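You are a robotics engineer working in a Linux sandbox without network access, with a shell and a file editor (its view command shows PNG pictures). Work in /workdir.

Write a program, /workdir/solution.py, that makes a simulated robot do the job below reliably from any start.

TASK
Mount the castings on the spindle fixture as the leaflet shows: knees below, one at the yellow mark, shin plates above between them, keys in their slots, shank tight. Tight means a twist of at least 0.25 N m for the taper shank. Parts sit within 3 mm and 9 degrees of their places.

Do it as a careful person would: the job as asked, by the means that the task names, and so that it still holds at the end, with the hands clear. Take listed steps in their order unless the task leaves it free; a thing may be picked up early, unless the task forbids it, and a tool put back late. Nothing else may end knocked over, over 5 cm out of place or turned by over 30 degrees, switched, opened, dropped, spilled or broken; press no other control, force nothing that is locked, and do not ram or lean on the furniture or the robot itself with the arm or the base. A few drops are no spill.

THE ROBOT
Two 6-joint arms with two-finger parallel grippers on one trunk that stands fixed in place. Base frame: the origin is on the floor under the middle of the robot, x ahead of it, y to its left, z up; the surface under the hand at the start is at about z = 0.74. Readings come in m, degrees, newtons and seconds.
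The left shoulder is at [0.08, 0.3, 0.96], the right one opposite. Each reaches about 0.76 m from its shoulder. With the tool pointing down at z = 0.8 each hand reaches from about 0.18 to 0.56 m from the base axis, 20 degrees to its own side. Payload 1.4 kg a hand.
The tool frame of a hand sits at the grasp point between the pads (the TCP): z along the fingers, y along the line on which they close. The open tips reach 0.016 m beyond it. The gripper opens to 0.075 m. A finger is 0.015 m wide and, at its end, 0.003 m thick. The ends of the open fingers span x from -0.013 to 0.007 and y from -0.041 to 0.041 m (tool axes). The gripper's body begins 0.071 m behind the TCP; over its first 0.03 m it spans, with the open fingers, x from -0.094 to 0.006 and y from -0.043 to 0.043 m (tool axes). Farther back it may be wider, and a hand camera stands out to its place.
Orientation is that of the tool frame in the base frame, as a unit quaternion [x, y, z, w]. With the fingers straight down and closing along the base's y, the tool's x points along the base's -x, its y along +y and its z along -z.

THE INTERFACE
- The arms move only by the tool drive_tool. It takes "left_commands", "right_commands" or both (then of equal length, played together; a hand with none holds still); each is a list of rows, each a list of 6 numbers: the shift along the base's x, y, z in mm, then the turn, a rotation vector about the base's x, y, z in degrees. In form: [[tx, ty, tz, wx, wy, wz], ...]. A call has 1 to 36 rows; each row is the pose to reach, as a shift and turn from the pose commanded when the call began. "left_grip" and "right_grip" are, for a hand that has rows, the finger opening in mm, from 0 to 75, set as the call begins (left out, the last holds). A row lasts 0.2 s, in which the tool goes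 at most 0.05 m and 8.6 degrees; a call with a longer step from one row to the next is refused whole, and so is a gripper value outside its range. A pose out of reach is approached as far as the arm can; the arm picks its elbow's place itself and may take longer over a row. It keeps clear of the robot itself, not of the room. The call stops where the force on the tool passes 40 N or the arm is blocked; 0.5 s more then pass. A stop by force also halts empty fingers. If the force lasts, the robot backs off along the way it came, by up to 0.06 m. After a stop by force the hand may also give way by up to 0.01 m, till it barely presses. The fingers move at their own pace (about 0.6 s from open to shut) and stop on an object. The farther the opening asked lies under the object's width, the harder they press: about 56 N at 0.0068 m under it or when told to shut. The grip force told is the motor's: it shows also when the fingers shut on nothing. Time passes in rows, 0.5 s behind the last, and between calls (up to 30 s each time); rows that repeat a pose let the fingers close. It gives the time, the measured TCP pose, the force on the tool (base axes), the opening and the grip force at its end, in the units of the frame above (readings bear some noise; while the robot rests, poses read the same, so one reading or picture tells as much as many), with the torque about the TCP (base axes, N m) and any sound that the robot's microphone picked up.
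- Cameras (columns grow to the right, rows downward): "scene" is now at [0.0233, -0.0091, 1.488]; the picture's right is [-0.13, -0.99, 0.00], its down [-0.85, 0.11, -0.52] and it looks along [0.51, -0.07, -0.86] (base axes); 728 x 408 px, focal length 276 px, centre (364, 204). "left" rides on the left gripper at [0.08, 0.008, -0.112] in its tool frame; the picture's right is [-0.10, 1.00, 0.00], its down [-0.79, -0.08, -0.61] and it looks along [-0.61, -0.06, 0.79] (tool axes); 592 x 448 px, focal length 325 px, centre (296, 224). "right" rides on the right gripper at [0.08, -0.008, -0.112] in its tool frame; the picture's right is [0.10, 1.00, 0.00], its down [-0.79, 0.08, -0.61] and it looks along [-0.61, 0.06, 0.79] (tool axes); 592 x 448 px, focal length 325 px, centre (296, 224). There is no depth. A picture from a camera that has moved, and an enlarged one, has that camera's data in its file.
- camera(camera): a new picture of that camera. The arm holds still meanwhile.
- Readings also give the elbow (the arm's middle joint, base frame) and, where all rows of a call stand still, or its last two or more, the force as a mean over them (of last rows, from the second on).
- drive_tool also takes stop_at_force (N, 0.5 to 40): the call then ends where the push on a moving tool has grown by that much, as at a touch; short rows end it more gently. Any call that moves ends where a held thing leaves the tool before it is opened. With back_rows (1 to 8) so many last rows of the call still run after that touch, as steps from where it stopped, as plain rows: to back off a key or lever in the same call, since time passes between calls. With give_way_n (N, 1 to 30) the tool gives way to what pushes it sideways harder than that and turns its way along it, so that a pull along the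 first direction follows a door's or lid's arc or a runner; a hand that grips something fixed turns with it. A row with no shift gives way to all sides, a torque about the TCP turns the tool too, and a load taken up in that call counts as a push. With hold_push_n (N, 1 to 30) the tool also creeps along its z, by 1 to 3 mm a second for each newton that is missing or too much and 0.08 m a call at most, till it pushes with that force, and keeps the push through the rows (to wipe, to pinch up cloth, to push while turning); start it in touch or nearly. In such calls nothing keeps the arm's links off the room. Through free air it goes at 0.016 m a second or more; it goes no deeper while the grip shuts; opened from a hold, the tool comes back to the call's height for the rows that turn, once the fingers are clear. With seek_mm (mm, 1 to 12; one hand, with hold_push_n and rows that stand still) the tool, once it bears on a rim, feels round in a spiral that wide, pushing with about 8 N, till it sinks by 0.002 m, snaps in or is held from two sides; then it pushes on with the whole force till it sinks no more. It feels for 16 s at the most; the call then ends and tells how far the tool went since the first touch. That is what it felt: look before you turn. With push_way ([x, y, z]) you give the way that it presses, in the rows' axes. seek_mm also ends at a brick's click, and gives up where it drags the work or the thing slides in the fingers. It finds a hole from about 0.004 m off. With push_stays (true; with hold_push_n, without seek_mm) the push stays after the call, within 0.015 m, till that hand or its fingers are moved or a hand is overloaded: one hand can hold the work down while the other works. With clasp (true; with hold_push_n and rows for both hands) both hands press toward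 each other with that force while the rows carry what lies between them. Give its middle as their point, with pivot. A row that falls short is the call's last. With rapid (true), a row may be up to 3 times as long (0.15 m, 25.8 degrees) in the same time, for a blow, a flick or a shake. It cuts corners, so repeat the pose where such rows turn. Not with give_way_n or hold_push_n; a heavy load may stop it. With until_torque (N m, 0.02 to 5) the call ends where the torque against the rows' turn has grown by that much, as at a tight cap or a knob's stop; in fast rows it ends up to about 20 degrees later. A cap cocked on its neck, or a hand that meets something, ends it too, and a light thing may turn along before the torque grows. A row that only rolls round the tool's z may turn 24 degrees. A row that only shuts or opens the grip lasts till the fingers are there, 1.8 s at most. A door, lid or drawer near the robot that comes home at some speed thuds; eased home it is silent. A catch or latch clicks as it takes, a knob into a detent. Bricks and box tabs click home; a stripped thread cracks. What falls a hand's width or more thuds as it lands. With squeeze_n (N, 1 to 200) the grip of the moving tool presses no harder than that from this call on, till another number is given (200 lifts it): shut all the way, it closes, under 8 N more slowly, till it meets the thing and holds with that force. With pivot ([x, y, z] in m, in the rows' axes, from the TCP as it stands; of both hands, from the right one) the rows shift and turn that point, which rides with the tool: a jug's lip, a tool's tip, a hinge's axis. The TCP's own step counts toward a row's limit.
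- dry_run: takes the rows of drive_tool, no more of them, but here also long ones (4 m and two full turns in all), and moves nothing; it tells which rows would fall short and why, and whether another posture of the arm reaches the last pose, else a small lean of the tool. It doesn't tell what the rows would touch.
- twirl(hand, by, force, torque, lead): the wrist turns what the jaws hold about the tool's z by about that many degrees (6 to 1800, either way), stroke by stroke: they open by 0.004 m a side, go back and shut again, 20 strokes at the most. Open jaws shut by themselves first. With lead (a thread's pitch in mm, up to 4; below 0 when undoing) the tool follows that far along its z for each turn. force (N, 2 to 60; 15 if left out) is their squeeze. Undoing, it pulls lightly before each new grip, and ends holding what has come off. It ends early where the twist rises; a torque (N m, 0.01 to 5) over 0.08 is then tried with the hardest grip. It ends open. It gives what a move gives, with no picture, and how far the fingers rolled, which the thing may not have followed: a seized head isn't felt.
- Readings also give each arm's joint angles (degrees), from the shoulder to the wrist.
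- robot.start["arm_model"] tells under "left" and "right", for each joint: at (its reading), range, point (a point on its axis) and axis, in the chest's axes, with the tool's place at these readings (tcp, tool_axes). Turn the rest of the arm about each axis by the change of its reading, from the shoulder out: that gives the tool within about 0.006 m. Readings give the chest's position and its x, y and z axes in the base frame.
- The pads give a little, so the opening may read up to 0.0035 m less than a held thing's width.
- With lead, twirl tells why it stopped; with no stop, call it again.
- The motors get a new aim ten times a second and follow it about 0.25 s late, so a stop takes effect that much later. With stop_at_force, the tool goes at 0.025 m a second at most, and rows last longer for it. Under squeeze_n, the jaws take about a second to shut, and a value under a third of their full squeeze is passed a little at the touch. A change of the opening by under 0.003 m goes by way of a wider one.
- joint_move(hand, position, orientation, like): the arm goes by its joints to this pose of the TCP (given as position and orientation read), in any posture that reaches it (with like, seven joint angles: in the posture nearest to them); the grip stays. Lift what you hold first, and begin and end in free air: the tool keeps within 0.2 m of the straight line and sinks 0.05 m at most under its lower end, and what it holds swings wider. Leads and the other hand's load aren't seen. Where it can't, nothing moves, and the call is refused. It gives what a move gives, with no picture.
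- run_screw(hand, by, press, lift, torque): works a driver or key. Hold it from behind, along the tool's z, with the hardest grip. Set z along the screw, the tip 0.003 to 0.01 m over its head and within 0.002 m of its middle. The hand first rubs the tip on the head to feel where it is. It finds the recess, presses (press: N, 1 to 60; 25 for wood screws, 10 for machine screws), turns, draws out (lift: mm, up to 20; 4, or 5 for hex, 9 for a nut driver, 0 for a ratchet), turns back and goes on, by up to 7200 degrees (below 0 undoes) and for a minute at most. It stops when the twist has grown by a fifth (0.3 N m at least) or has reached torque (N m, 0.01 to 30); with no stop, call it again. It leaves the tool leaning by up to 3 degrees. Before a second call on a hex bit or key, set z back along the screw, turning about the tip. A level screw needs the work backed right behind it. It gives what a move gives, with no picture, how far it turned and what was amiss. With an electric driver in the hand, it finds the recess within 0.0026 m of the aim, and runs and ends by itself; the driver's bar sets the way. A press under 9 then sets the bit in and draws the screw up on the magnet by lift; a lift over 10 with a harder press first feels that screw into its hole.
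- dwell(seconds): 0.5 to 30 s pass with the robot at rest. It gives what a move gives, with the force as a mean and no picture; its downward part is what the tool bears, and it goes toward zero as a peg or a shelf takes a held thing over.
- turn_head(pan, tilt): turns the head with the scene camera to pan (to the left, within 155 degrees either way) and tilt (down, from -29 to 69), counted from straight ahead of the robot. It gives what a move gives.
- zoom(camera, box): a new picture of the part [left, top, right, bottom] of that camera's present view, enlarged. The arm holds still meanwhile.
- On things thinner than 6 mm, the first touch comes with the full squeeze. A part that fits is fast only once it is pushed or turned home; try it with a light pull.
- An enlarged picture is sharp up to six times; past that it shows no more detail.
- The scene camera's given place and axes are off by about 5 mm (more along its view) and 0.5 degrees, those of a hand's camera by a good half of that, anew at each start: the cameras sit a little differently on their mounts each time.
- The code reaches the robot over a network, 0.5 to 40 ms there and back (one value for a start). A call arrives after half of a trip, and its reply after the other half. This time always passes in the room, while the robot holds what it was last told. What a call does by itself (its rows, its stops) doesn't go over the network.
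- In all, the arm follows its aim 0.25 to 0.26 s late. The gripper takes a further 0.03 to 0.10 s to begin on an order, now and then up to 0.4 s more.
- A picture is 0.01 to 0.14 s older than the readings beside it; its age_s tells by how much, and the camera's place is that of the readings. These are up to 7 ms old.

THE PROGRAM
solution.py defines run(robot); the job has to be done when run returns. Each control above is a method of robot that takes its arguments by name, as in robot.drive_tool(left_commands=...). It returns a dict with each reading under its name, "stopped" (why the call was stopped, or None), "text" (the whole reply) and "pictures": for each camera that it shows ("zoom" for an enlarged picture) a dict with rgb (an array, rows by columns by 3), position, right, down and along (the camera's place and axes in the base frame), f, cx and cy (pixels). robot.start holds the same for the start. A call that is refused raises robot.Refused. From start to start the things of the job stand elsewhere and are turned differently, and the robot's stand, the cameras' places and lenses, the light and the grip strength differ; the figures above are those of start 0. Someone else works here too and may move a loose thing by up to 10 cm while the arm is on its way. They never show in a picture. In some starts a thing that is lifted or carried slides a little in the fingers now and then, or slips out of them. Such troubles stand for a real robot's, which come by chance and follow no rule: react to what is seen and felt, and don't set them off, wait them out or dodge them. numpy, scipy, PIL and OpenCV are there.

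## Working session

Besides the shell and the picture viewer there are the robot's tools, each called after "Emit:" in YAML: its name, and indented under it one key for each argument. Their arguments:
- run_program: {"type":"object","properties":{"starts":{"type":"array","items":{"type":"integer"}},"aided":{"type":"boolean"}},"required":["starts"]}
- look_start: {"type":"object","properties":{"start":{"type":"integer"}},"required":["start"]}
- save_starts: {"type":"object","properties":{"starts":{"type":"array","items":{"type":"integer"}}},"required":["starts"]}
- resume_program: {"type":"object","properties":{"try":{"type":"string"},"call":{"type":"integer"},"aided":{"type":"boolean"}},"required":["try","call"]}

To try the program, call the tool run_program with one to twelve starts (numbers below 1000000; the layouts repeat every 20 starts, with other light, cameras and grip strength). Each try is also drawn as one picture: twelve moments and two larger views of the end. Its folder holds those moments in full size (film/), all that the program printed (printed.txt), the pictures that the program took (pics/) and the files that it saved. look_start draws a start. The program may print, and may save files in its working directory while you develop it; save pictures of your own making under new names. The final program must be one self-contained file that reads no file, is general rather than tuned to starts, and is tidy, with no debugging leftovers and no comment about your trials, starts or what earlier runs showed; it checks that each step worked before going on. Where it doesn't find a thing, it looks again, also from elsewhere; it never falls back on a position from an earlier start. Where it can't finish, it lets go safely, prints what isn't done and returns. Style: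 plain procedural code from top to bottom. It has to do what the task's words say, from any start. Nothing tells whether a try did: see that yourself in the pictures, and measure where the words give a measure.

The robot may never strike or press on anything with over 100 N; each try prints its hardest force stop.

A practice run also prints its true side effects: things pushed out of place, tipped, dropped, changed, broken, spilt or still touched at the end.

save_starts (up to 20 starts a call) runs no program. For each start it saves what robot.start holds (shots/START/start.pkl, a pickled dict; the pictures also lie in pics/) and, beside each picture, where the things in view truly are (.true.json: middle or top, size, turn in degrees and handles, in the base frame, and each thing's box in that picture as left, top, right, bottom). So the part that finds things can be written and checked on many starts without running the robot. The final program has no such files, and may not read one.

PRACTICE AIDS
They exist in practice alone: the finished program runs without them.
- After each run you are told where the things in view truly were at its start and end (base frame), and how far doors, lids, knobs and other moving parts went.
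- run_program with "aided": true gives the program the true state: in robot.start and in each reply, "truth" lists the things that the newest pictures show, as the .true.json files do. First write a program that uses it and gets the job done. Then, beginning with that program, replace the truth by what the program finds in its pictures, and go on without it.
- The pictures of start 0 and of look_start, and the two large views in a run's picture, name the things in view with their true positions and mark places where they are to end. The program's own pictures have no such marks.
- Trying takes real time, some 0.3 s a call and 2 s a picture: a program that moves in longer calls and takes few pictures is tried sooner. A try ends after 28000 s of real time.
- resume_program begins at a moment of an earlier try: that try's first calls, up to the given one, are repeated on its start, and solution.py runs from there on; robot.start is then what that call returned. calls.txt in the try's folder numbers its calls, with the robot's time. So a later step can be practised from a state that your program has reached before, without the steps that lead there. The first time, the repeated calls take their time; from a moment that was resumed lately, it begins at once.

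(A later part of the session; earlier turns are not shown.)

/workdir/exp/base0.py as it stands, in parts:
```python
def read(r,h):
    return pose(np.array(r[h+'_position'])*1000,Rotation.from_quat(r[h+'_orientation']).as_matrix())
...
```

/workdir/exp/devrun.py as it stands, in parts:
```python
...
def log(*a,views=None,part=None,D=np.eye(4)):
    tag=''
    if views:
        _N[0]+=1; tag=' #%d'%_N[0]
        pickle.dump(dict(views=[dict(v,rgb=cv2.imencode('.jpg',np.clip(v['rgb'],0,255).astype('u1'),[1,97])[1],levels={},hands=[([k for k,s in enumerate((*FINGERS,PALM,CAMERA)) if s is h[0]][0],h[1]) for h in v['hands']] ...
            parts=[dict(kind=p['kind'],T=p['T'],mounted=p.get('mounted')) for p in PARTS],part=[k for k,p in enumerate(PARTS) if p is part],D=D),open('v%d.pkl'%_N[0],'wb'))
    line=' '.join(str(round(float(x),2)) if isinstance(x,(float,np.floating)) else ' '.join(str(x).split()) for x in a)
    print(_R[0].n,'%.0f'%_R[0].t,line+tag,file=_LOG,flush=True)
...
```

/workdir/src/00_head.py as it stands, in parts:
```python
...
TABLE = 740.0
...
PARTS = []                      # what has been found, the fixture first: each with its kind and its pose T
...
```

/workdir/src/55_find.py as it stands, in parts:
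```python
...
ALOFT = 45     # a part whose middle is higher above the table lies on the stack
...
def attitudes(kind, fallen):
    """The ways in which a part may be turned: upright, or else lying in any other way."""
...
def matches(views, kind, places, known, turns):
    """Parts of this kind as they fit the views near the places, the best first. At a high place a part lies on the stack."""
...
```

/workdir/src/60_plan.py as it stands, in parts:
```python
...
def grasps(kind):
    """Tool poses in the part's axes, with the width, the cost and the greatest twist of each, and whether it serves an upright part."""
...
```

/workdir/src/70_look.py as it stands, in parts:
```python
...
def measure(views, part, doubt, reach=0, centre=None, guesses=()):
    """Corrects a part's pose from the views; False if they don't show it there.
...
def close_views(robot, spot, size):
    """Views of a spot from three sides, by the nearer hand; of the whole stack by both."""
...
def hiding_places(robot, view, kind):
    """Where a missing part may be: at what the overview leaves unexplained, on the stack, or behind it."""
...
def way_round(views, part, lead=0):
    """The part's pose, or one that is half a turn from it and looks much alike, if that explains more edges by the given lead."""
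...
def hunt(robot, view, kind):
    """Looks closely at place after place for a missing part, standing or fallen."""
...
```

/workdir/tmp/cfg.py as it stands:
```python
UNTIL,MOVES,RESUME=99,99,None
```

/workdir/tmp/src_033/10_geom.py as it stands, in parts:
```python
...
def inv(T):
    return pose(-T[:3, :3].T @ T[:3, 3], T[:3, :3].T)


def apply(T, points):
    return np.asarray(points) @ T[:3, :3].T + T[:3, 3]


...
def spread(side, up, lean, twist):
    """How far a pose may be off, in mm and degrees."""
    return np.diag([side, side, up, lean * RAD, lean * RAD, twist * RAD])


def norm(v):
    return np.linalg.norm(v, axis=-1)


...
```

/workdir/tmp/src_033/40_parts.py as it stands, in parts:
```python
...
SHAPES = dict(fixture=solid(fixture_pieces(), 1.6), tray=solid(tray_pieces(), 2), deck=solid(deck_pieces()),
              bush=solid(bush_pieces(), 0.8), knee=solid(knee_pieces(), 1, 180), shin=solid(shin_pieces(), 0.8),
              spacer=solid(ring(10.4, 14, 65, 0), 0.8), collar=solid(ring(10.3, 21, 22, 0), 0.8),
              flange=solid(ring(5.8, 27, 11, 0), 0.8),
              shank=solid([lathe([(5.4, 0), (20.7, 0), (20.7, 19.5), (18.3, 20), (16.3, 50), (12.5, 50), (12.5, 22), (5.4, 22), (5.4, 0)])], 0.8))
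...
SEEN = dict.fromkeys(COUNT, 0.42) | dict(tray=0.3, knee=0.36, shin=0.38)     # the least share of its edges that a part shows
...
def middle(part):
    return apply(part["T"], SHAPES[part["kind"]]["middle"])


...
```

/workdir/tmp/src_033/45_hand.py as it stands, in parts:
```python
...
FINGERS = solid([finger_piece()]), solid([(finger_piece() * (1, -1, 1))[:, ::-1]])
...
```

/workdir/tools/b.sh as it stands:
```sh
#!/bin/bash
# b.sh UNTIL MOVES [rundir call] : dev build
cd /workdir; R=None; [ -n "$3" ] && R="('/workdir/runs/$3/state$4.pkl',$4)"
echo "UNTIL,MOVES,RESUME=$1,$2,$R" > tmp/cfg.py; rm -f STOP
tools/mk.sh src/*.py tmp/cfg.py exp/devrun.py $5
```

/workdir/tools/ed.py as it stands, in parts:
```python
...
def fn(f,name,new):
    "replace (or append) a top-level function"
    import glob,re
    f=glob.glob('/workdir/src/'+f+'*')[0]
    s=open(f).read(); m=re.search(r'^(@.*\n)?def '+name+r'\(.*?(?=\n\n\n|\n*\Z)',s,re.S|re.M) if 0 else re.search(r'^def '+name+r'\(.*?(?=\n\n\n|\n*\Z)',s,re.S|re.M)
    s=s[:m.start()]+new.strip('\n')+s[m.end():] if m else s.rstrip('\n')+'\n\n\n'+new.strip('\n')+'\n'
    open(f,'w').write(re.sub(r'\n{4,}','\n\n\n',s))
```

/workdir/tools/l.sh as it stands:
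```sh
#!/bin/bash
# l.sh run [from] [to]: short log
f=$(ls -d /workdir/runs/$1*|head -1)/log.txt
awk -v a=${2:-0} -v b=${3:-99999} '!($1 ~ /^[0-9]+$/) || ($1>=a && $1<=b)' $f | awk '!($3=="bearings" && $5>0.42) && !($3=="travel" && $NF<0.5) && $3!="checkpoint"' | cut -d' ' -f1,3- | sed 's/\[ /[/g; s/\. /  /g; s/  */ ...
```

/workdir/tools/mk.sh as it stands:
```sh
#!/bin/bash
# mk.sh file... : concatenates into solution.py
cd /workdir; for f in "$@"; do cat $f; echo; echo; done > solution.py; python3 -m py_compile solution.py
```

```bash
cd /workdir; cat > tmp/e.py <<'E'
exec(open('tools/ed.py').read())
fn('70','hunt','''def hunt(robot, view, kind):
    """Looks closely at place after place for a missing part, standing or fallen, until it shows clearly. Failing that, a fair fit will do."""
    visited, best = [], dict(score=SEEN[kind] + 0.04)
    for spot in hiding_places(robot, view, kind):
        if all(norm(spot - before) > 20 for before in visited):
            visited.append(spot)
            views = close_views(robot, spot, 2 * SHAPES[kind]["radius"] + (170 if spot[2] > TABLE + ALOFT else 90))
            part = max((matches(views, kind, [spot], PARTS, attitudes(kind, fallen))[0] for fallen in (False, True)), key=lambda fit: fit["score"])
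            part["T"] = way_round(views, part)
            log("NOTE hunt", kind, spot, part["score"], middle(part), part["T"][2, 2], views=views)
            if part["score"] > best["score"] and measure(views, part, spread(2, 2, 3, 3)):
                best = part
            if best["score"] > (0.45 if kind == "knee" else 0.52):
                break
    if "T" in best:
        PARTS.append(best)
    return "T" in best
''')
E
python3 tmp/e.py; cat tools/ed.py; cat tools/s.sh; cat src/40_parts.py src/45_hand.py
```

```text
def sub(f,a,b):
    import glob
    f=glob.glob('/workdir/src/'+f+'*')[0] if '/' not in f else f
    s=open(f).read(); assert s.count(a)==1,(f,a,s.count(a)); open(f,'w').write(s.replace(a,b))
def fn(f,name,new):
    "replace (or append) a top-level function"
    import glob,re
    f=glob.glob('/workdir/src/'+f+'*')[0]
    s=open(f).read(); m=re.search(r'^(@.*\n)?def '+name+r'\(.*?(?=\n\n\n|\n*\Z)',s,re.S|re.M) if 0 else re.search(r'^def '+name+r'\(.*?(?=\n\n\n|\n*\Z)',s,re.S|re.M)
    s=s[:m.start()]+new.strip('\n')+s[m.end():] if m else s.rstrip('\n')+'\n\n\n'+new.strip('\n')+'\n'
    open(f,'w').write(re.sub(r'\n{4,}','\n\n\n',s))
#!/bin/bash
# s.sh run: only the remarkable lines
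for d in /workdir/runs/$1*; do echo -n "== $(basename $d)"
awk '$3=="MOVE"{printf "\n%s M%s %s %s %s %s;",$1,$4,$5,$6,$7,$8; next}
$3=="PLACED"{printf " P"; next} $3=="eased"{printf " e"; next} $3=="down"{printf "d"; next} $3=="settled"{printf " "; next}
$4=="deck" && $5=="yaw"{printf " y%.1f",$6; next} $3=="height"{printf " %.1f",$4; next} $3=="survey" && $4=="[]"{next} $4=="twist"{printf " T%s",$5; next} /torque grew/{next}
($3=="bearings" && $5<0.4 && $5>0)||($3=="travel" && ($NF>0.7 || $(NF-1)>0.4))||($3=="measure" && $5<0.42){printf " [%s %s %s %s %s %s]",$1,$3,$4,$5,$(NF-1),$NF; next}
$3=="watch" && $5=="inf"{printf " [%s nowatch]",$1; next}
$3=="!!"||$3=="survey"||$3=="END"||$3=="NOTE"||!($1 ~ /^[0-9]+$/){printf " {%s}",substr($0,1,130)}' $d/log.txt | sed 's/ P P P P P P/ 6P/; s/ P P P P/ P 3P/' | grep -vE "; *d+( ed*)? P$"; done
# ---------------------------------------------------------------- the parts (mm, origin in the middle of the underside)

def ring(inner, outer, height, chamfer):
    return [lathe([(inner, 0), (outer - chamfer, 0), (outer, chamfer), (outer, height - chamfer),
                   (outer - chamfer, height), (inner, height), (inner, 0)])]


def fixture_pieces():
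    heads = [lathe([(5.2, 10), (5.2, 11.2), (0, 11.2)], 12) + (x, y, 0) for x in (-70.2, 70.2) for y in (-70.2, 70.2)]
    return [box((-85, -85, 1), (85, 85, 9.8)), *heads,
            lathe([(63, 9.8), (62, 9.8), (62, 21.2), (19.9, 21.2), (19.9, 28), (0, 28)], 48),
            lathe([(10, 28), (9.24, 28), (9.24, 158), (6.3, 163.3), (0, 163.3)], 6),
            lathe([(4.6, 163.3), (4.6, 191.2), (4, 192.2), (0, 192.2)], 16)]


def tray_pieces():
    cup = lathe([(13.7, 8), (12.7, 8), (12.7, 23), (5.6, 23), (5.6, 8)], 20)
    return [box((-80, -128, 0), (80, 128, 8)), *(cup + (x, y, 0) for x, y, _ in CUPS)]


def deck_pieces():
    arm = box((15, -8.9, 0), (55.5, 8.9, 13.5))
    pocket = block([(0, 0, 0), (13.85, 16.47, 0), (13.85, 16.47, 17.5), (10.5, 12.85, 17.5), (10.5, 12.85, 3.8), (0, 0, 3.8)])
    return [lathe([(9.53, 0), (20.96, 0), (20.96, 25), (9.53, 25), (9.53, 0)], 6),
            *(apply(turn(Z, a), piece) for a in (0, 120, 240) for piece in (arm, pocket + X * POCKET_RADIUS))]


def bush_pieces():
    slot, floor = 2.38, 27.9
    angles = np.linspace(1, -1, 7) * np.arccos(slot / 5.86)
    bore = 5.86 * np.c_[np.cos(angles), -np.sin(angles)]
    wall = np.array([(slot, -12), (9.5, -12), (9.5, -4), (9.5, 0), (9.5, 4), (9.5, 12), (slot, 12)])
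    halves = [np.c_[points[[0, *range(7), 6]], [min(z, floor)] + [z] * 7 + [min(z, floor)]] for points, z in
              ((wall * 0, 0), (wall, 0), (wall, floor), (wall, 34), (bore, 34), (bore, floor), (bore, 10), (bore * 0, 10))]
    return [loft([np.r_[half, half * (-1, -1, 1)] for half in halves])]


def stem_pieces(top):
    key = lathe([(0, -8.7), (1.6, -8.7), (1.6, 8.7), (0, 8.7)], 10)
    return [lathe([(0, 0), (3.5, 0), (5, 1.5), *top], 16), apply(turn(X, 90, (0, 0, 18.3)), key)]


def knee_pieces():
    """A shell that is round outside and boxed inside, with its notch towards +x, on a keyed stem."""
    s = np.array([0, 0.12, 0.4, 0.7, 1, 1.25, 1.5, 1.75, 2, 2.25, 2.5, 2.93, 3, 3.25, 3.5, 3.75, 4, 4.4, 4.8, 5])
    inner = np.c_[np.interp(s, range(6), [-18.4, -18.4, -7.8, 6.5, 20, 20]), np.interp(s, range(6), [-11.3, 5.8, 17, 17, 7.5, -6])]
    thickness = (24 - norm(inner)) * np.r_[0.52, np.ones(18), 0.63]
    widths, notches = [14.8, 18.5, 24.4] + [25.3] * 15 + [24.4, 16.1], [0] * 12 + [7.2] + [6.2] * 5 + [8.25, 11.1]
    sections = []
    for p, t, width, notch, groove in zip(inner, thickness, widths, notches, np.minimum(2 * s, 2)):
        drop = np.r_[t * np.array([0.9, 0.21, 0.04]) if notch else groove * np.array([1, 0.9, 0.5]), t * np.array([0, 0.02, 0.15, 0.9, 1, 1])]
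        x, z = (p + unit(p) * (t - drop)[:, None]).T
        sections.append(np.c_[x, notch + (width - notch) * np.array([0, 0.08, 0.25, 0.55, 0.78, 0.93, 1, 1, 0]), z + 42])
    first, last = (np.where([1, 0, 1], section[-1], section) for section in (sections[0], sections[-1]))
    half = loft([first, *sections, last])
    half = half[(half[..., 1] > 0).any(1)]
    return [half[:, ::-1], half * (1, -1, 1), *stem_pieces([(5, 60)])]


def shin_pieces():
    """A plate with its notch towards +x, on a keyed stem."""
    r = np.array([13.1, 14.25, 15.8, 19.8, 23.9, 25.6, 27.3, 28.6, 29.6, 29.5, 28.9, 27.6, 25.9, 24, 22.1, 20.65, 19.5, 18.75, 18.5])
    r, a = np.r_[r, r[-2:0:-1]], np.arange(36) * 10 * RAD
    edge = np.c_[r * np.cos(a) - 0.95, r * np.sin(a)]
    rim = edge - 2 * unit(np.roll(edge, -1, 0) - np.roll(edge, 1, 0))[:, ::-1] * (1, -1)
    layers = ((edge * 0, 39.7), (edge, 39.7), (edge, 44), (rim, 44), (rim, 42.8), (rim * 0, 42.8))
    return [loft([np.c_[points, np.full(36, z)] for points, z in layers]), *stem_pieces([(5, 28.5), (6.8, 39.7)])]


POCKET_RADIUS, CUP_DEPTH = 69.0, 15
CUPS = [(x, y, 8) for x in (-40, 40) for y in (-85, 0, 85)]
MARK = np.array([-76.0, 0, 10])
SHAPES = dict(fixture=solid(fixture_pieces(), 1.6), tray=solid(tray_pieces(), 2), deck=solid(deck_pieces()),
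              bush=solid(bush_pieces(), 0.8), knee=solid(knee_pieces(), 1, 180), shin=solid(shin_pieces(), 0.8),
              spacer=solid(ring(10.4, 14, 65, 0), 0.8), collar=solid(ring(10.3, 21, 22, 0), 0.8),
              flange=solid(ring(5.8, 27, 11, 0), 0.8),
              shank=solid([lathe([(5.4, 0), (20.7, 0), (20.7, 19.5), (18.3, 20), (16.3, 50), (12.5, 50), (12.5, 22), (5.4, 22), (5.4, 0)])], 0.8))
SHAPES["fixture"]["labels"] = box((-85, -12, 9), (-64, 12, 10))
SHAPES["tray"]["labels"] = np.r_[box((-80, -40, 7), (-63, 40, 8)), box((63, -40, 7), (80, 40, 8))]
COUNT = dict(fixture=1, tray=1, deck=2, flange=1, shank=1, collar=1, spacer=1, shin=3, knee=3, bush=6)
WEIGHT = dict(deck=2.1, flange=1.5, shank=2.5, collar=0.1, spacer=1.1, shin=0.4, knee=1.5, bush=0.0)
SEEN = dict.fromkeys(COUNT, 0.42) | dict(tray=0.3, knee=0.36, shin=0.38)     # the least share of its edges that a part shows
CASTINGS, ROUND = ("knee", "shin"), ("spacer", "collar", "flange", "shank")


def symmetries(kind):
    """The motions that leave a part as it is."""
    count = dict(fixture=1, tray=2, deck=3, bush=2, knee=1, shin=1).get(kind, 24)
    turns = np.array([turn(Z, 360 * k / count) for k in range(count)])
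    flip = turn(X, 180, 2 * SHAPES[kind]["middle"])
    return np.r_[turns, flip @ turns] if kind in ("spacer", "collar", "flange") else turns


def things(parts):
    return [(SHAPES[part["kind"]], part["T"]) for part in parts]


def middle(part):
    return apply(part["T"], SHAPES[part["kind"]]["middle"])


def apart_from(*parts):
    return [other for other in PARTS if not any(other is part for part in parts)]


# ---------------------------------------------------------------- the gripper (tool axes) and the room it needs

def finger_piece():
    stations = ((-68, 5.8, -94, 23.5, 3), (-54, 5.9, -94, 23.5, 3), (-50, 6, -75, 23.3, 3), (-29, 6.2, -44, 14.25, 1.8),
                (-13, 6.35, -30, 7.3, 1), (-2, 6.5, -19.5, 5.2, 0.1), (13, 6.65, -6, 2.4, 0), (16, 4.6, -4, 0.8, 0))
    rings = [[(front, thick, z), (back, thick, z), (back, inner, z), (front, 0, z)] for z, front, back, thick, inner in stations]
    return loft([[np.mean(rings[0], 0)] * 4, *rings, [np.mean(rings[-1], 0)] * 4])


FINGERS = solid([finger_piece()]), solid([(finger_piece() * (1, -1, 1))[:, ::-1]])
PALM = solid([box((-94, -43, -86), (6, 43, -68)), box((-92, -14, -108), (-70, 14, -85)),
              lathe([(0, -150), (28, -150), (28, -86)], 12) - (44, 0, 0)], 3)
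CAMERA = solid([apply(turn(Y, -38, (84, 0, -117)), box((-14, -20, -14), (14, 20, 14))),
                apply(turn(Y, -8, (30, 0, -125)), box((-50, -8, -5), (50, 8, 5)))], 3)
FINGER_POINTS = np.r_[thinned(FINGERS[0]["skin"][FINGERS[0]["skin"][:, 2] > -20], 6), thinned(FINGERS[0]["skin"], 16)]
BODY_POINTS = np.r_[thinned(PALM["skin"], 17), thinned(CAMERA["skin"], 13)]
FINGER_PROBES = FINGER_POINTS, thinned(FINGERS[0]["skin"], 4.5)
BODY_PROBES = BODY_POINTS, thinned(np.r_[PALM["skin"], CAMERA["skin"]], 7)
ARM_RADIUS = 40
BALL = ARM_RADIUS * unit(np.random.default_rng(0).normal(size=(60, 3)))
STAND = np.concatenate([list(itertools.product(range(-2, 179, 10), range(-440, 441, 10), [852])),
                        *(centre + 68 * unit(np.random.default_rng(k).normal(size=(250, 3))) for k, centre in enumerate(
                            [(60, y, z) for y in (-300, 300) for z in (900, 940, 980)] + [(-70, 0, z) for z in range(900, 1400, 70)]))])


def gripper_things(T, opening):
    return [(FINGERS[0], T @ pose(Y * opening / 2)), (FINGERS[1], T @ pose(-Y * opening / 2)), (PALM, T)]


def placed(T, points):
    return points @ T[..., :3, :3].swapaxes(-1, -2) + T[..., None, :3, 3]


def finger_points(opening):
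    points = FINGER_POINTS + Y * np.asarray(opening)[..., None, None] / 2
    return np.concatenate([points, points * (1, -1, 1)], -2)


def hand_points(opening=75):
    return np.r_[finger_points(opening), BODY_POINTS]


def arm_points(hand, T):
    return np.r_[apply(T, hand_points()), (arm_line(hand, T)[:, None] + BALL).reshape(-1, 3)]


def obstacles(parts, *more):
    return cKDTree(np.concatenate([*(apply(T, shape["skin"]) for shape, T in things(parts)), STAND, *CLUTTER, *more]), balanced_tree=False)


def gap(poses, probes, tree, most):
    """How far a body keeps from the obstacles and the table in each pose. Where it comes close, its finer probes are used."""
    gaps, close = np.zeros(len(poses)), np.ones(len(poses), bool)
    for points in probes:
        at = placed(poses[close], points)
        gaps[close] = np.minimum(tree.query(at, distance_upper_bound=most)[0].min(-1), at[..., 2].min(-1) - TABLE + 4).clip(max=most)
        close, most = (gaps > 1.5) & (gaps < 13), 13
    return gaps


def clearances(hand, tools, opening, tree, most=20):
    """The gaps that the fingers and the rest of the arm keep, for tool poses."""
    fingers = np.array([tools, tools * (1, -1, 1, 1)])
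    fingers[..., 3] += fingers[..., 1] * np.reshape(opening, (-1, 1)) / 2
    line = arm_line(hand, tools)
    arm = np.minimum(tree.query(line, distance_upper_bound=ARM_RADIUS + most)[0], line[..., 2] - TABLE + 4).min(-1) - ARM_RADIUS
    return np.minimum(*(gap(T, FINGER_PROBES, tree, most) for T in fingers)), np.minimum(gap(tools, BODY_PROBES, tree, most), arm)
```

```bash
cd /workdir; tools/l.sh 033_start74 205 252 | cut -c1-170 | head -50; ls runs/033_start74/state* | tr '\n' ' '; sed -n 225,245p runs/033_start74/calls.txt | cut -c1-120
```

```text
207 measure knee 0.53 [0.1 -0.6 0.4] [-0.5 -0.6 1.4] #30
207 PLACED knee [0.5 -0.9 0.4] [-0.5 -0.6 1.4]
207 MOVE 5 knee l goal 1.38 48.0 [427.5 -3.6 822.3] tilt 70.42
210 measure knee 0.54 [-3.6 -0.9 0.2] [-0.1 0.8 0.3] #31
211 pick off [-0.1 1.4 -0.8]
212 width 47.6 48.0 [0.4 1.9 -1.1]
213 !! drive_tool stopped in row 7 (left hand): the held thing left the tool; the commanded pose i []
215 lifted knee [5.5 -4.9 12.8] [1.7 -0.2 1.7 -0.1 -0.4 0.3]
215 NOTE failed
215 watch left 2.92 inf
215 travel left [423.9 196.2 1017.4] lack 0.0 0.5
215 travel left [423.9 196.2 1017.4] lack 0.0 0.5
216 watch right 3.15 10.54
219 deck 0.51 -0.33 0.6
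219 measure knee 0.55 [-0 -1.1 0.3] [4.5 1.2 0.3] #32
219 PLACED knee [-0.7 1.5 0.4] [4.5 1.2 0.3]
219 measure bush 0.31 [0.1 -0.4 -0.7] [-1.1 -0.8 2 ] #33
219 PLACED bush [0 0 0.] [0 0 0.]
220 watch right 2.21 4.78
223 watch right 4.43 5.61
226 watch right 3.49 5.76
229 measure bush 0.31 [0.6 0.3 1 ] [1.4 -0.5 -1.4] #34
229 PLACED bush [0 0 0.] [0 0 0.]
229 measure bush 0.67 [-0.2 -0.1 0.8] [0.6 -0.6 -0.6] #35
229 way round bush 206.31 106.21
229 PLACED bush [-0 0.1 0.8] [0.6 -0.6 -0.6]
229 watch left 3.16 10.59
230 watch right 2.97 5.24
233 measure knee 0.57 [-0.1 -1.6 0.4] [4.4 1.3 0.3] #36
233 PLACED knee [-0.9 1 0.5] [4.4 1.3 0.3]
233 measure bush 0.66 [-0.3 -0.1 0.9] [0.7 -0.6 -0.7] #37
233 way round bush 203.68 109.52
233 PLACED bush [-0.1 0.1 0.9] [0.8 -0.6 -0.7]
241 survey [('knee', 1), ('bush', 1)] #38
241 watch right 2.27 9.26
243 bearings right 0.42 [-1.2 -0.8 -1.2] [-0.3 0 0 ] reach 7.97 1000
244 watch right 2.67 5.3
247 watch right 2.6 5.91
250 NOTE way round knee -105.76 -54.92
250 NOTE hunt knee [484.1 -63.1 773 ] 0.26 [513.6 -38.5 764.3] 0.23 #39
250 watch right 1.39 1.39
252 watch right 2.94 5.39
runs/033_start74/state1040.pkl runs/033_start74/state1115.pkl runs/033_start74/state114.pkl runs/033_start74/state137.pkl runs/033_start74/state166.pkl runs/033_start74/state186.pkl runs/033_start74/state207.pkl runs/033_start74/state215.pkl runs/033_start74/state229.pkl runs/033_start74/state23.pkl runs/033_start74/state517.pkl runs/033_start74/state520.pkl runs/033_start74/state62.pkl runs/033_start74/state741.pkl runs/033_start74/state813.pkl runs/033_start74/state885.pkl runs/033_start74/state92.pkl runs/033_start74/state971.pkl 225 463.8 s zoom
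226 463.9 s zoom
227 468.5 s drive_tool
228 468.5 s zoom
229 468.6 s zoom
230 473.9 s drive_tool
231 478.6 s drive_tool
232 478.6 s zoom
233 478.6 s zoom
234 483.9 s drive_tool
235 488.9 s drive_tool
236 488.9 s zoom
237 488.9 s zoom
238 488.9 s zoom
239 488.9 s zoom
240 488.9 s zoom
241 488.9 s zoom
242 498.2 s drive_tool
243 498.2 s zoom
244 498.3 s zoom
245 502.4 s drive_tool
```

```bash
cd /workdir; tools/b.sh 7 7 033_start74 215
```

```text
(no output)
```

Emit:
resume_program:
  try: "033_start74"
  call: 215
  aided: true

```text
start 74: the program ran to its end; ended at 890 s after 191 calls; force stops 0; side effects: none; picture: runs/034_start74/film.png
truly, at the start (base frame, m): star deck middle [0.575, -0.132, 0.752], turned -104.0 degrees; socket bush middle [0.317, 0.277, 0.757], turned 36.0 degrees; small knee casting middle [0.584, 0.407, 0.781], turned -81.0 degrees; socket bush middle [0.384, 0.462, 0.757], turned 16.0 degrees; small knee casting middle [0.611, 0.326, 0.781], turned -73.0 degrees; socket bush middle [0.389, 0.161, 0.757], turned -51.0 degrees; small knee casting middle [0.638, 0.245, 0.781], turned -65.0 degrees; star deck middle [0.592, -0.418, 0.752], turned -149.0 degrees; socket bush middle [0.508, 0.132, 0.757], turned -161.0 degrees; small shin plate middle [0.508, 0.382, 0.77], turned -81.0 degrees; socket bush middle [0.331, 0.397, 0.757], turned 64.0 degrees; small shin plate middle [0.535, 0.301, 0.77], turned -73.0 degrees; socket bush middle [0.311, 0.081, 0.757], turned 67.0 degrees; small shin plate middle [0.561, 0.22, 0.77], turned -65.0 degrees; spacer tube middle [0.27, -0.143, 0.772], turned -57.0 degrees; collar middle [0.373, -0.263, 0.751], turned 14.0 degrees
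truly, at the end (base frame, m): star deck middle [0.485, -0.001, 0.783], turned -87.0 degrees; socket bush middle [0.317, 0.277, 0.757], turned 36.0 degrees; small knee casting middle [0.536, -0.058, 0.819], turned 33.0 degrees; socket bush middle [0.529, 0.06, 0.791], turned -29.0 degrees; small knee casting middle [0.35, 0.347, 0.772], turned -176.0 degrees; socket bush middle [0.43, -0.003, 0.791], turned -87.0 degrees; small knee casting middle [0.529, 0.061, 0.819], turned 149.0 degrees; star deck middle [0.592, -0.418, 0.752], turned -149.0 degrees; socket bush middle [0.514, 0.134, 0.757], turned -151.0 degrees; small shin plate middle [0.508, 0.382, 0.77], turned -81.0 degrees; socket bush middle [0.312, 0.41, 0.757], turned 110.0 degrees; small shin plate middle [0.535, 0.301, 0.77], turned -73.0 degrees; small shin plate middle [0.561, 0.22, 0.77], turned -65.0 degrees; spacer tube middle [0.27, -0.143, 0.772], turned -57.0 degrees; collar middle [0.373, -0.263, 0.751], turned 14.0 degrees; rack flange middle [0.332, -0.022, 0.745], turned -119.0 degrees
stack 6
```

```bash
cd /workdir; tools/l.sh 034_start74 0 999 | grep -vE "watch|way round|PLACED bush|down|settled" | cut -c1-150 | head -120
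```

```text
215 travel left [170 620 1000.] lack 0.0 0.83
222 survey [('knee', 1)] #1
231 NOTE hunt knee [484.7 -63.5 773 ] 0.25 [507.5 -62.4 781.6] -0.04 #2
235 bearings right 0.39 [0.8 -1.2 0.4] [0.2 -0.3 0.1] reach 7.08 1000
240 NOTE hunt knee [496 -1.7 815 ] 0.59 [453.6 -5.5 831.4] 0.01 #3
240 measure knee 0.52 [0 0 0.] [0 -0 0.] #4
244 deck 0.54 -0.4 0.53
244 measure knee 0.55 [0.1 -0.8 0.4] [5.5 1.1 0.3] #5
244 PLACED knee [-0.5 2.4 0.6] [5.5 1.1 0.3]
244 measure bush 0.54 [-0.1 0.4 -0.6] [-0.4 -0.8 2.4] #6
244 measure bush 0.67 [-0.3 0 0.8] [0.7 -0.6 -0.4] #7
244 MOVE 5 knee l stop 8.97 48.0 [453.6 -5.5 831.4] tilt 30.51
246 measure knee 0.57 [-3.8 0 -0 ] [-0.1 -1.5 -1.6] #8
250 pick off [0.1 -1.4 0.2]
251 width 47.8 48.0 [-0.2 -0.8 -0.2]
252 lifted knee [-1.8 -2 -0.7] [-0.4 -1.3 1.6 -0.4 -0.1 0.2]
258 measure bush 0.51 [1 0.7 0.5] [0.1 -0 -2.3] #9
258 measure knee 0.51 [0.1 -0.1 -0.5] [2.3 -1.7 0.4] #10
258 off [0.6 -1.9 24.5 1.7 -1.9 2.8] [2.7 0.4 4.2 -0.5 -0.7 0.5]
264 eased [-1 0.5 3.3 0.3 -0.2 -0.1]
266 eased [-0.2 0.6 3.1 0.2 -0.4 0.1]
268 eased [-0.2 0.2 3.4 0.3 -0.4 -0.1]
270 eased [-0.4 0.3 3.3 0.4 -0.3 -0.1]
275 measure knee 0.57 [0.3 -3.9 0.2] [4.1 1.3 -0.4] #11
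275 PLACED knee [-0.4 -1.6 0.3] [4.1 1.3 -0.4]
275 MOVE 5 knee l stop 4.43 50.6 [427.7 -5.1 822 ] tilt 40.6
277 measure knee 0.55 [-0.6 1.2 -0.7] [1.8 1 2.6] #12
278 pick off [0.6 1.3 -1.4]
279 width 50.1 50.6 [0.7 1.1 -2.1]
280 lifted knee [0.4 1.2 -0.3] [1.2 0.3 0.9 -0.2 -0.2 -0 ]
285 measure bush 0.66 [-0.2 -0.6 -0.2] [0.8 0 -0.1] #13
285 measure knee 0.51 [2.2 0.1 2.1] [0.4 -1.3 -0 ] #14
285 off [0.1 0.4 26.5 -0.1 -1.2 0.6] [0.8 -1.4 1.9 -0.1 -0.5 -0.1]
290 eased [-2.4 0.8 12.2 -0.1 1.1 0.4]
297 measure knee 0.56 [0.4 -0.7 1.2] [1.3 2.5 -0.2] #15
297 PLACED knee [-1 0 1.2] [1.3 2.5 -0.2]
297 MOVE 5 knee l goal 1.07 48.0 [427.6 -2.7 822.9] tilt 70.25
299 measure knee 0.51 [-0.1 0.7 -0.9] [0.3 0.1 0.4] #16
300 pick off [-1.1 0.8 -0.3]
301 width 47.7 48.0 [-0.8 0.6 0.3]
302 lifted knee [0.1 -0.1 0.1] [1 0.1 1.9 0 -0.1 0.3]
303 !! drive_tool stopped in row 10 (left hand): the held thing left the tool; the commanded pose []
305 NOTE failed
305 travel left [170 620 1000.] lack 0.0 0.79
313 survey [('knee', 1)] #17
322 NOTE hunt knee [324.6 338.2 773 ] 0.65 [344 347.4 772.2] -0.86 #18
322 measure knee 0.58 [0 -0 -0.] [-0 0 -0.] #19
326 bearings right 0.41 [-0.7 1.7 -0.6] [-0.2 0.5 -0.5] reach 7.92 946
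326 bearings right 0.4 [-0.7 1.4 -0.5] [-0.2 0.4 -1 ] reach 10.6 946
326 deck 0.49 -0.53 -0.19
326 measure knee 0.5 [1.6 -2.2 1.4] [0.3 4.4 0.4] #20
326 PLACED knee [-0.9 -2 1.5] [0.3 4.4 0.4]
326 measure bush 0.64 [0.6 0.5 -0.5] [0.5 -0.2 0.1] #21
326 measure bush 0.54 [0.1 0.7 1 ] [2.3 0 -2.3] #22
326 MOVE 5 knee l stop 6.49 50.6 [634.5 245.8 781.9] tilt 39.47
328 measure knee 0.64 [-4.1 -1.3 1.4] [-0.1 1 0.5] #23
331 pick off [0.2 -0.5 1.9]
332 width 51.0 50.6 [-0 -0.1 3.3]
333 lifted knee [-0.2 0.5 2.6] [1.4 0.4 3.6 0 -0.4 -0 ]
334 tray 0.56 0.74
339 measure bush 0.62 [-0 -0.1 -0.1] [-0.5 -0.3 -0.1] #24
339 measure knee 0.52 [0.7 -4 -5 ] [-4.4 -1.2 -1.2] #25
339 off [2 -10.1 20.7 -3.5 -0.7 1 ] [1.6 -1.4 3.7 -0.2 -0.5 -0 ]
346 eased [-1.3 -0.4 1.6 -0 0.3 -0 ]
351 measure knee 0.54 [-0.9 2.8 0.4] [-6.3 0.1 2.2] #26
351 PLACED knee [-1 -0.8 0.6] [-6.3 0.1 2.2]
351 MOVE 5 knee l goal 3.22 48.0 [426.3 1.9 821.9] tilt 68.77
354 measure knee 0.54 [-3.1 0.5 0.3] [-0.6 0.5 0.3] #27
356 pick off [-0.1 -1.1 -1 ]
357 width 47.7 48.0 [0 -0.9 -1 ]
358 lifted knee [-1.4 -1 -0.7] [-0.2 -1.4 0.6 0.1 -0.1 0.3]
363 measure bush 0.51 [-0.4 -0.6 -0 ] [-0.6 0.2 0.7] #28
363 measure knee 0.62 [1 -0.9 1.7] [0.6 1.3 0.4] #29
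363 off [1.2 0.3 34.5 1.9 1.3 0.6] [1.5 -0.6 3.9 -0.2 -0.6 0.3]
370 eased [-6.1 3.1 0.9 1.1 2 0.2]
375 bearings right 0.34 [-0.1 -0.6 0.8] [0.1 -0 0.1] reach 2.98 1000
375 bearings right 0.36 [-0 -0.8 1.2] [0.1 -0.2 -0.1] reach 8.44 1000
375 deck 0.5 0.44 -0.29
375 measure knee 0.51 [-0.6 1 1.2] [-2 0.2 -2.2] #30
375 PLACED knee [-0.7 -0.1 1.1] [-2 0.2 -2.2]
375 MOVE 6 knee l>r goal 8.68 10.0 [344.1 347.4 772.2] tilt 30.43
377 measure knee 0.51 [0 0.1 0.2] [0.7 -0.6 -0.2] #31
379 pick off [-0.3 -1 -0.8]
380 width 17.2 10.0 [-0.4 -0.6 -0.6]
382 NOTE failed
390 survey [('knee', 1)] #32
399 NOTE hunt knee [324.5 338.4 773 ] 0.65 [344.3 347.5 772.2] -0.86 #33
399 measure knee 0.58 [-0 -0 0.] [0 -0 -0.] #34
399 MOVE 6 knee l>r goal 8.72 50.6 [344.3 347.5 772.2] tilt 57.53
401 measure knee 0.52 [0.1 0.1 0.8] [1.2 0.2 -0.5] #35
403 pick off [0.2 -0.3 1 ]
404 width 15.8 50.6 [0.2 -0 0.8]
406 NOTE failed
406 END 6 real 745.03 cpu 240.34
```

```bash
cd /workdir; cat tools/v.py; timeout 100 python3 tools/v.py 034_start74 31,35,34 2.2 440 | head -5; cat > tmp/drops.awk <<'E'
$3=="MOVE"{mv=$5" "$6" "$7" w"$9" tilt"int($NF/10+0.5)*10; k=$5" w"$9" t"int($NF/15+0.5)*15; n[k]++; start=$1; last=""}
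/left the tool/{print FILENAME, $1, "after", $1-start, mv, last; d[k]++}
$3=="width"||$3=="lifted"||$3=="travel"||$3=="down"||$3=="off"{last=$3}
END{for(k in n) if (k ~ /knee|shin/ || d[k]) print "STAT", k, n[k], d[k]+0}
E
awk -f tmp/drops.awk runs/02[5-9]*/log.txt runs/03*/log.txt | sort | head -90
```

```text
# v.py run n[,n..] [crop] [size]: overlays (green = measured part, red = before, cyan = others)
exec(open('/workdir/tools/dev.py').read())
crop=float(sys.argv[3]) if len(sys.argv)>3 else 0; size=int(sys.argv[4]) if len(sys.argv)>4 else 400; ims=[]
if os.path.exists('tmp/a.png'): os.remove('tmp/a.png')
for n in sys.argv[2].split(','):
    o=loadv(sys.argv[1],n); p=o['part']
    for v in o['views']:
        im=v['rgb'][:,:,::-1].copy(); M=np.array([[1.,0,0],[0,1,0]])
        if crop and p:
            q=project(v,apply(p['T'],SHAPES[p['kind']]['corners'])); c=(q.min(0)+q.max(0))/2; s=size/crop/(q.max(0)-q.min(0)).max(); M=np.array([[s,0,size/2-s*c[0]],[0,s,size/2-s*c[1]]])
            im=cv2.warpAffine(im,M,(size,size),flags=cv2.INTER_CUBIC)
        rest=things(apart_from(p)); me=moved(o['D'],things([p])) if p else []
        for th,ot,col in ((rest,me+v['hands'],(255,255,0)),(v['hands'],rest+me,(255,0,255)),(me,rest+v['hands'],(0,255,0))):
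            if th and len(sys.argv)<6:
                for u,w in (project(v,outline(v,th,ot,6000)[0])@M[:,:2].T+M[:,2]).round().astype(int):
                    if 0<=w<im.shape[0] and 0<=u<im.shape[1]: im[w,u]=col
        cv2.putText(im,n,(3,14),0,0.5,(0,255,255),1); ims.append(im)
sheet(ims,4 if crop else 2)
STAT deck w17.8 t15 9 1
STAT deck w17.8 t45 64 3
STAT flange w54 t15 2 1
STAT flange w54 t45 26 1
STAT knee w10.0 t0 2 0
STAT knee w10.0 t15 3 0
STAT knee w10.0 t30 4 0
STAT knee w10.0 t45 5 0
STAT knee w10.0 t60 1 0
STAT knee w48.0 t0 3 0
STAT knee w48.0 t15 7 0
STAT knee w48.0 t30 19 0
STAT knee w48.0 t45 6 0
STAT knee w48.0 t60 20 0
STAT knee w48.0 t75 26 2
STAT knee w50.6 t0 1 0
STAT knee w50.6 t15 11 0
STAT knee w50.6 t30 65 2
STAT knee w50.6 t45 27 0
STAT knee w50.6 t60 9 0
STAT knee w50.6 t75 2 0
STAT shin w10.0 t75 1 0
STAT shin w36.8 t0 1 0
STAT shin w36.8 t15 12 0
STAT shin w36.8 t30 21 0
STAT shin w36.8 t45 7 0
STAT shin w36.8 t60 4 0
STAT shin w59.0 t0 2 0
STAT shin w59.0 t15 13 1
STAT shin w59.0 t30 32 0
STAT shin w59.0 t45 30 0
STAT shin w59.0 t60 23 1
STAT shin w59.0 t75 6 0
runs/025_start32/log.txt 230 after 6 knee l goal w50.6 tilt30 width
runs/025_start32/log.txt 510 after 7 shin l goal w59.0 tilt10 travel
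runs/026_start42/log.txt 350 after 7 deck r goal w17.8 tilt40 travel
runs/026_start42/log.txt 379 after 7 deck r goal w17.8 tilt40 travel
runs/026_start45/log.txt 612 after 6 flange r goal w54 tilt20 travel
runs/026_start47/log.txt 542 after 8 flange r goal w54 tilt40 travel
runs/028_start69/log.txt 301 after 5 deck r goal w17.8 tilt20 width
runs/032_start69/log.txt 145 after 11 knee l stop w50.6 tilt40 travel
runs/032_start89/log.txt 31 after 8 deck r goal w17.8 tilt50 travel
runs/033_start65/log.txt 510 after 7 shin r goal w59.0 tilt50 width
runs/033_start74/log.txt 213 after 6 knee l goal w48.0 tilt70 width
runs/034_start74/log.txt 303 after 6 knee l goal w48.0 tilt70 travel
```

View /workdir/tmp/a.png

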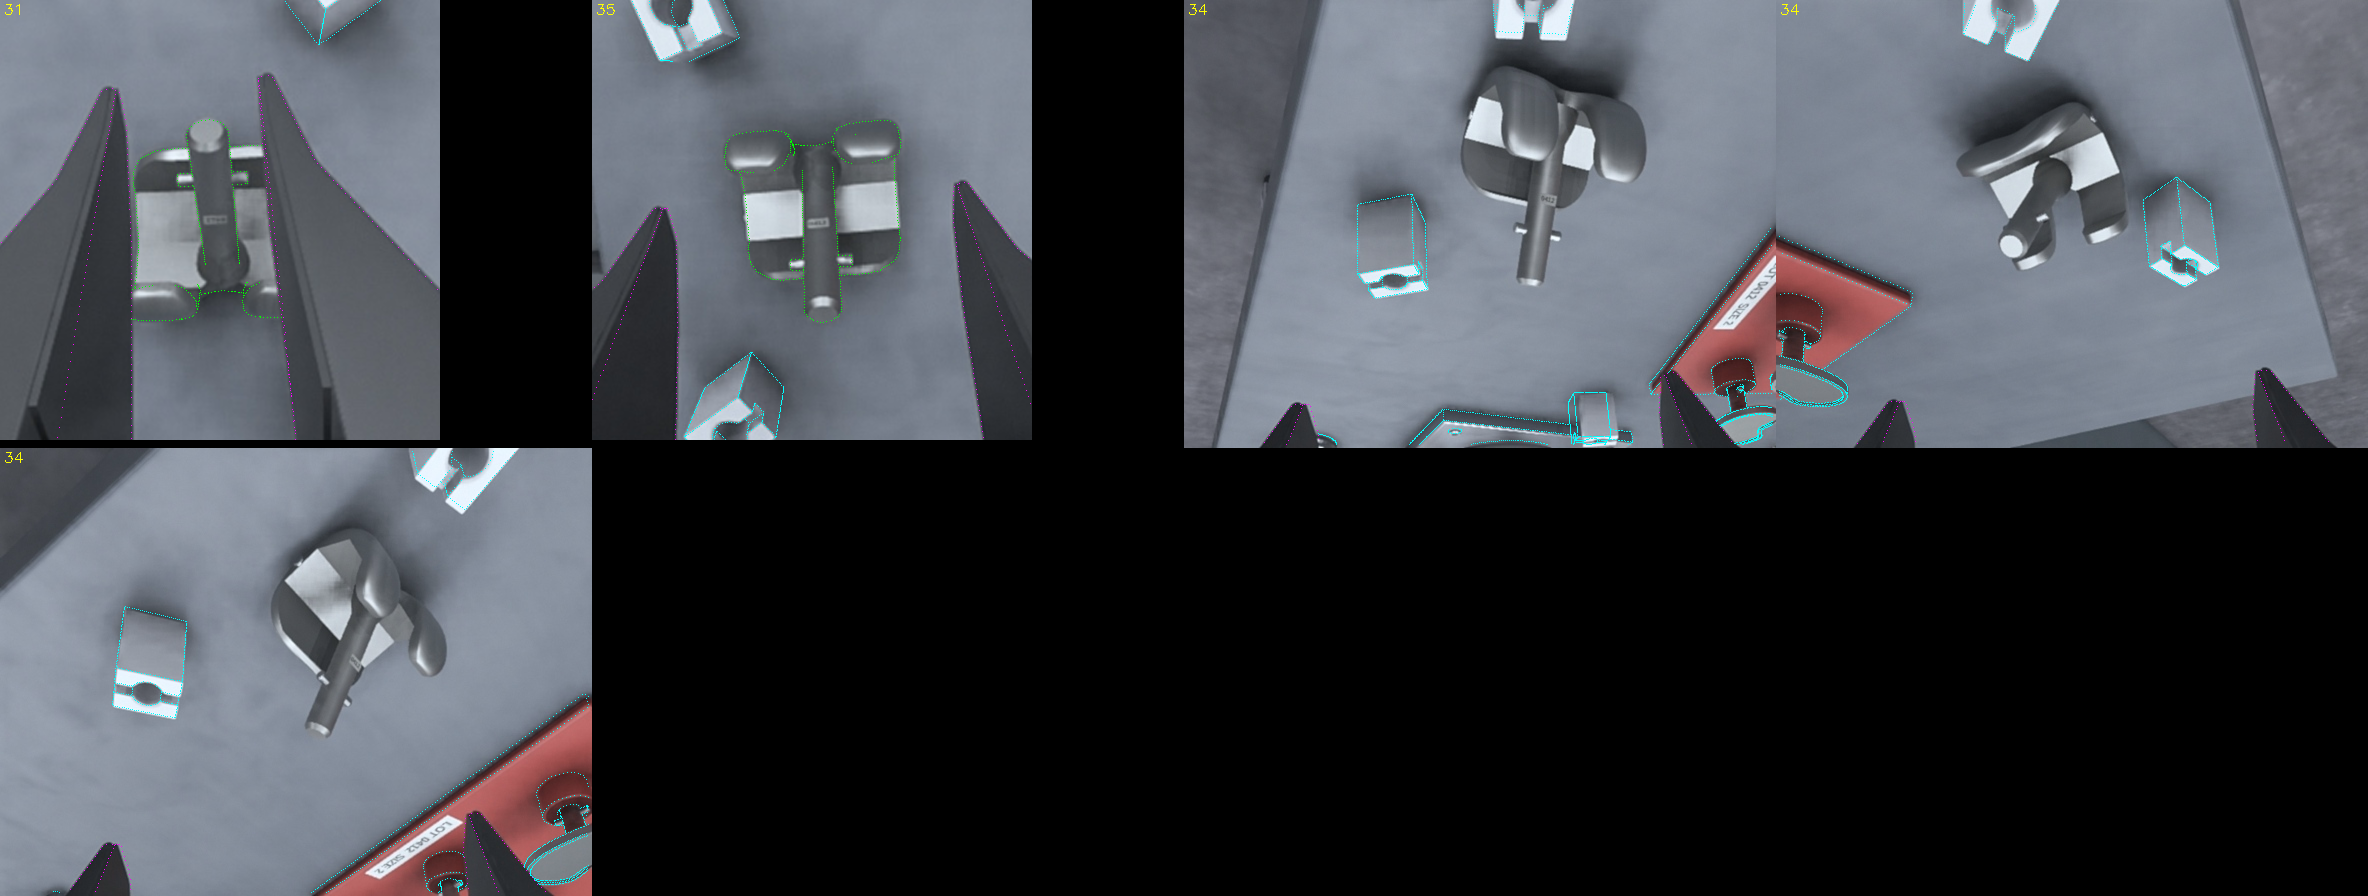

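```bash
cd /workdir; awk '$3=="MOVE"{mv=$5" "$6" tilt"$NF} $3=="width" && ($4<$5-3.5 || $4>$5+2){print FILENAME,$1,mv,$4,$5}' runs/02[5-9]*/log.txt runs/03*/log.txt | head -40; cat > tmp/t44.py <<'E'
exec(open('/workdir/tools/dev.py').read())
PAD=np.array([(x,0,z) for z in np.arange(-14,14.1,1.5) for x in np.arange(4,np.interp(z,(-13,-2,13,16),(-30,-19.5,-6,-4))+3,-1.5)])
for kind in ('knee','shin','bush','deck','shank','flange','collar','spacer'):
    G,W,C,_,U=grasps(kind); tree=cKDTree(SHAPES[kind]['skin']); out={}
    for g,w,c,u in zip(G,W,C,U):
        n=min((tree.query(apply(g,PAD+s*Y*(w/2-0.5)))[0]<1.5).sum() for s in (1,-1))
        f=np.concatenate([FINGERS[0]['skin']+Y*(w/2+r) for r in (2,)]); P=apply(inv(g),SHAPES[kind]['skin']); P=P[abs(P[:,1])>w/2+1.5]
        m=cKDTree(FINGERS[0]['skin'][:,[0,2]]).query(P[:,[0,2]])[0].min() if len(P) else 99
        out.setdefault((w,c,u),[]).append((n,m))
    for k,v in out.items():
        v=np.array(v); print(kind,*k,len(v),'contacts',np.percentile(v[:,0],[0,10,25,50,100]),'zero',(v[:,0]==0).sum(),'margin',np.percentile(v[:,1],[0,10,25,50]).round(1))
E
timeout 200 python3 -u tmp/t44.py | head -50
```

```text
runs/025_start34/log.txt 468 shin l tilt34.9 33.2 36.8
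runs/025_start38/log.txt 614 shin l tilt58.37 33.2 36.8
runs/026_start40/log.txt 598 collar r tilt20.0 38.2 42
runs/026_start45/log.txt 97 bush r tilt60.01 0.1 19
runs/026_start45/log.txt 112 bush r tilt60.01 0.2 19
runs/026_start45/log.txt 212 knee l>r tilt70.19 26.8 50.6
runs/026_start55/log.txt 287 knee l tilt15.59 0.0 50.6
runs/026_start56/log.txt 526 collar r tilt35.0 38.2 42
runs/028_start61/log.txt 498 collar r tilt40.0 38.1 42
runs/028_start64/log.txt 448 collar r tilt45.0 38.3 42
runs/028_start66/log.txt 510 collar r tilt40.0 38.3 42
runs/028_start68/log.txt 348 bush l tilt45.2 29.4 24
runs/028_start68/log.txt 363 bush l tilt45.2 28.3 24
runs/028_start68/log.txt 459 bush l>r tilt10.0 29.6 24
runs/028_start71/log.txt 149 deck r tilt5.0 32.2 17.8
runs/032_start93/log.txt 551 collar r tilt40.0 38.0 42
runs/032_start95/log.txt 257 knee l tilt10.81 54.0 50.6
runs/033_start60/log.txt 592 collar r tilt40.0 38.2 42
runs/033_start65/log.txt 169 knee l>r tilt70.19 28.0 50.6
runs/033_start76/log.txt 350 knee r>l tilt61.16 15.3 50.6
runs/033_start76/log.txt 374 knee l>r tilt61.16 15.6 50.6
runs/033_start76/log.txt 397 knee l>r tilt31.16 16.6 50.6
runs/033_start76/log.txt 690 collar r tilt40.0 37.8 42
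runs/034_start74/log.txt 380 knee l>r tilt30.43 17.2 10.0
runs/034_start74/log.txt 404 knee l>r tilt57.53 15.8 50.6
knee 50.6 0 True 90 contacts [ 0.  0.  9. 34. 48.] zero 16 margin [99. 99. 99. 99.]
knee 50.6 3 True 90 contacts [ 0.  0.  2. 27. 38.] zero 21 margin [99. 99. 99. 99.]
knee 50.6 4 True 90 contacts [ 0.  0.  3. 27. 40.] zero 21 margin [99. 99. 99. 99.]
knee 48.0 1 True 90 contacts [13. 17. 25. 34. 63.] zero 0 margin [99. 99. 99. 99.]
knee 10.0 1 False 92 contacts [17. 20. 22. 24. 31.] zero 0 margin [0.3 1.  2.2 3. ]
knee 5.6 4 False 24 contacts [17. 21. 22. 24. 31.] zero 0 margin [0.  0.1 0.1 0.1]
shin 59.0 0 True 90 contacts [10.  14.  16.  17.5 24. ] zero 0 margin [99. 99. 99. 99.]
shin 36.8 0 True 90 contacts [ 4.  5.  7. 12. 20.] zero 0 margin [99. 99. 99. 99.]
shin 10.0 1 False 92 contacts [17. 21. 22. 24. 35.] zero 0 margin [0.3 1.  2.2 3. ]
shin 10.0 3 False 55 contacts [ 8. 11. 12. 14. 22.] zero 0 margin [1.9 2.8 3.8 7.8]
shin 4.3 3 False 176 contacts [ 23.  27.  30.  39. 117.] zero 0 margin [0.7 2.9 3.7 4.7]
bush 24.0 0 True 45 contacts [ 50.  56.  57.  66. 157.] zero 0 margin [99. 99. 99. 99.]
bush 24.0 4 True 45 contacts [ 14.   15.4  19.   28.  156. ] zero 0 margin [99. 99. 99. 99.]
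bush 24.0 3 True 45 contacts [13.  16.4 21.  26.  98. ] zero 0 margin [99. 99. 99. 99.]
bush 24.0 2 True 45 contacts [ 36.   41.4  44.   58.  148. ] zero 0 margin [99. 99. 99. 99.]
bush 19.0 0 True 45 contacts [ 50.   55.4  63.   76.  141. ] zero 0 margin [99. 99. 99. 99.]
bush 19.0 4 True 45 contacts [ 18.  20.  24.  39. 130.] zero 0 margin [99. 99. 99. 99.]
bush 19.0 3 True 45 contacts [15.  21.4 25.  32.  89. ] zero 0 margin [99. 99. 99. 99.]
bush 19.0 2 True 45 contacts [ 30.   35.4  42.   64.  136. ] zero 0 margin [99. 99. 99. 99.]
bush 30.6 5 True 90 contacts [12.  15.  17.  20.5 46. ] zero 0 margin [99. 99. 99. 99.]
bush 30.6 8 True 90 contacts [ 9. 11. 12. 14. 49.] zero 0 margin [99. 99. 99. 99.]
bush 34.0 4 False 48 contacts [21.  26.7 33.  50.5 83. ] zero 0 margin [99. 99. 99. 99.]
deck 17.8 0.0 True 27 contacts [19.  20.  21.5 24.  30. ] zero 0 margin [2.1 2.7 3.4 5.3]
deck 33.0 1.5 True 74 contacts [28.   34.   42.25 48.   75.  ] zero 0 margin [ 1.4 14.  30.3 47.8]
deck 13.5 4.0 False 4 contacts [34.  35.2 37.  41.  49. ] zero 0 margin [0.2 0.3 0.5 3.1]
shank 41.4 0 True 45 contacts [23.  28.4 32.  35.  42. ] zero 0 margin [99. 99. 99. 99.]
shank 34.0 4 False 16 contacts [31.  34.  35.5 37.5 47. ] zero 0 margin [ 2.5  5.5 10.6 13.1]
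shank 50.0 4 False 48 contacts [18.   19.7  26.25 48.   95.  ] zero 0 margin [99. 99. 99. 99.]
flange 54 0 True 45 contacts [ 6.  10.8 14.  18.  23. ] zero 0 margin [99. 99. 99. 99.]
flange 11 3 False 24 contacts [ 37.    41.9   51.75  95.5  143.  ] zero 0 margin [99. 99. 99. 99.]
collar 42 0 True 45 contacts [32. 39. 41. 45. 60.] zero 0 margin [99. 99. 99. 99.]
collar 22 3 False 24 contacts [ 29.   31.3  39.5  73.5 120. ] zero 0 margin [99. 99. 99. 99.]
spacer 28 0 True 45 contacts [ 53.  55.  64.  77. 113.] zero 0 margin [99. 99. 99. 99.]
spacer 28 1 True 45 contacts [ 32.  36.  39.  64. 111.] zero 0 margin [99. 99. 99. 99.]
spacer 28 3 False 48 contacts [ 28.   30.   31.   37.5 103. ] zero 0 margin [99. 99. 99. 99.]
```

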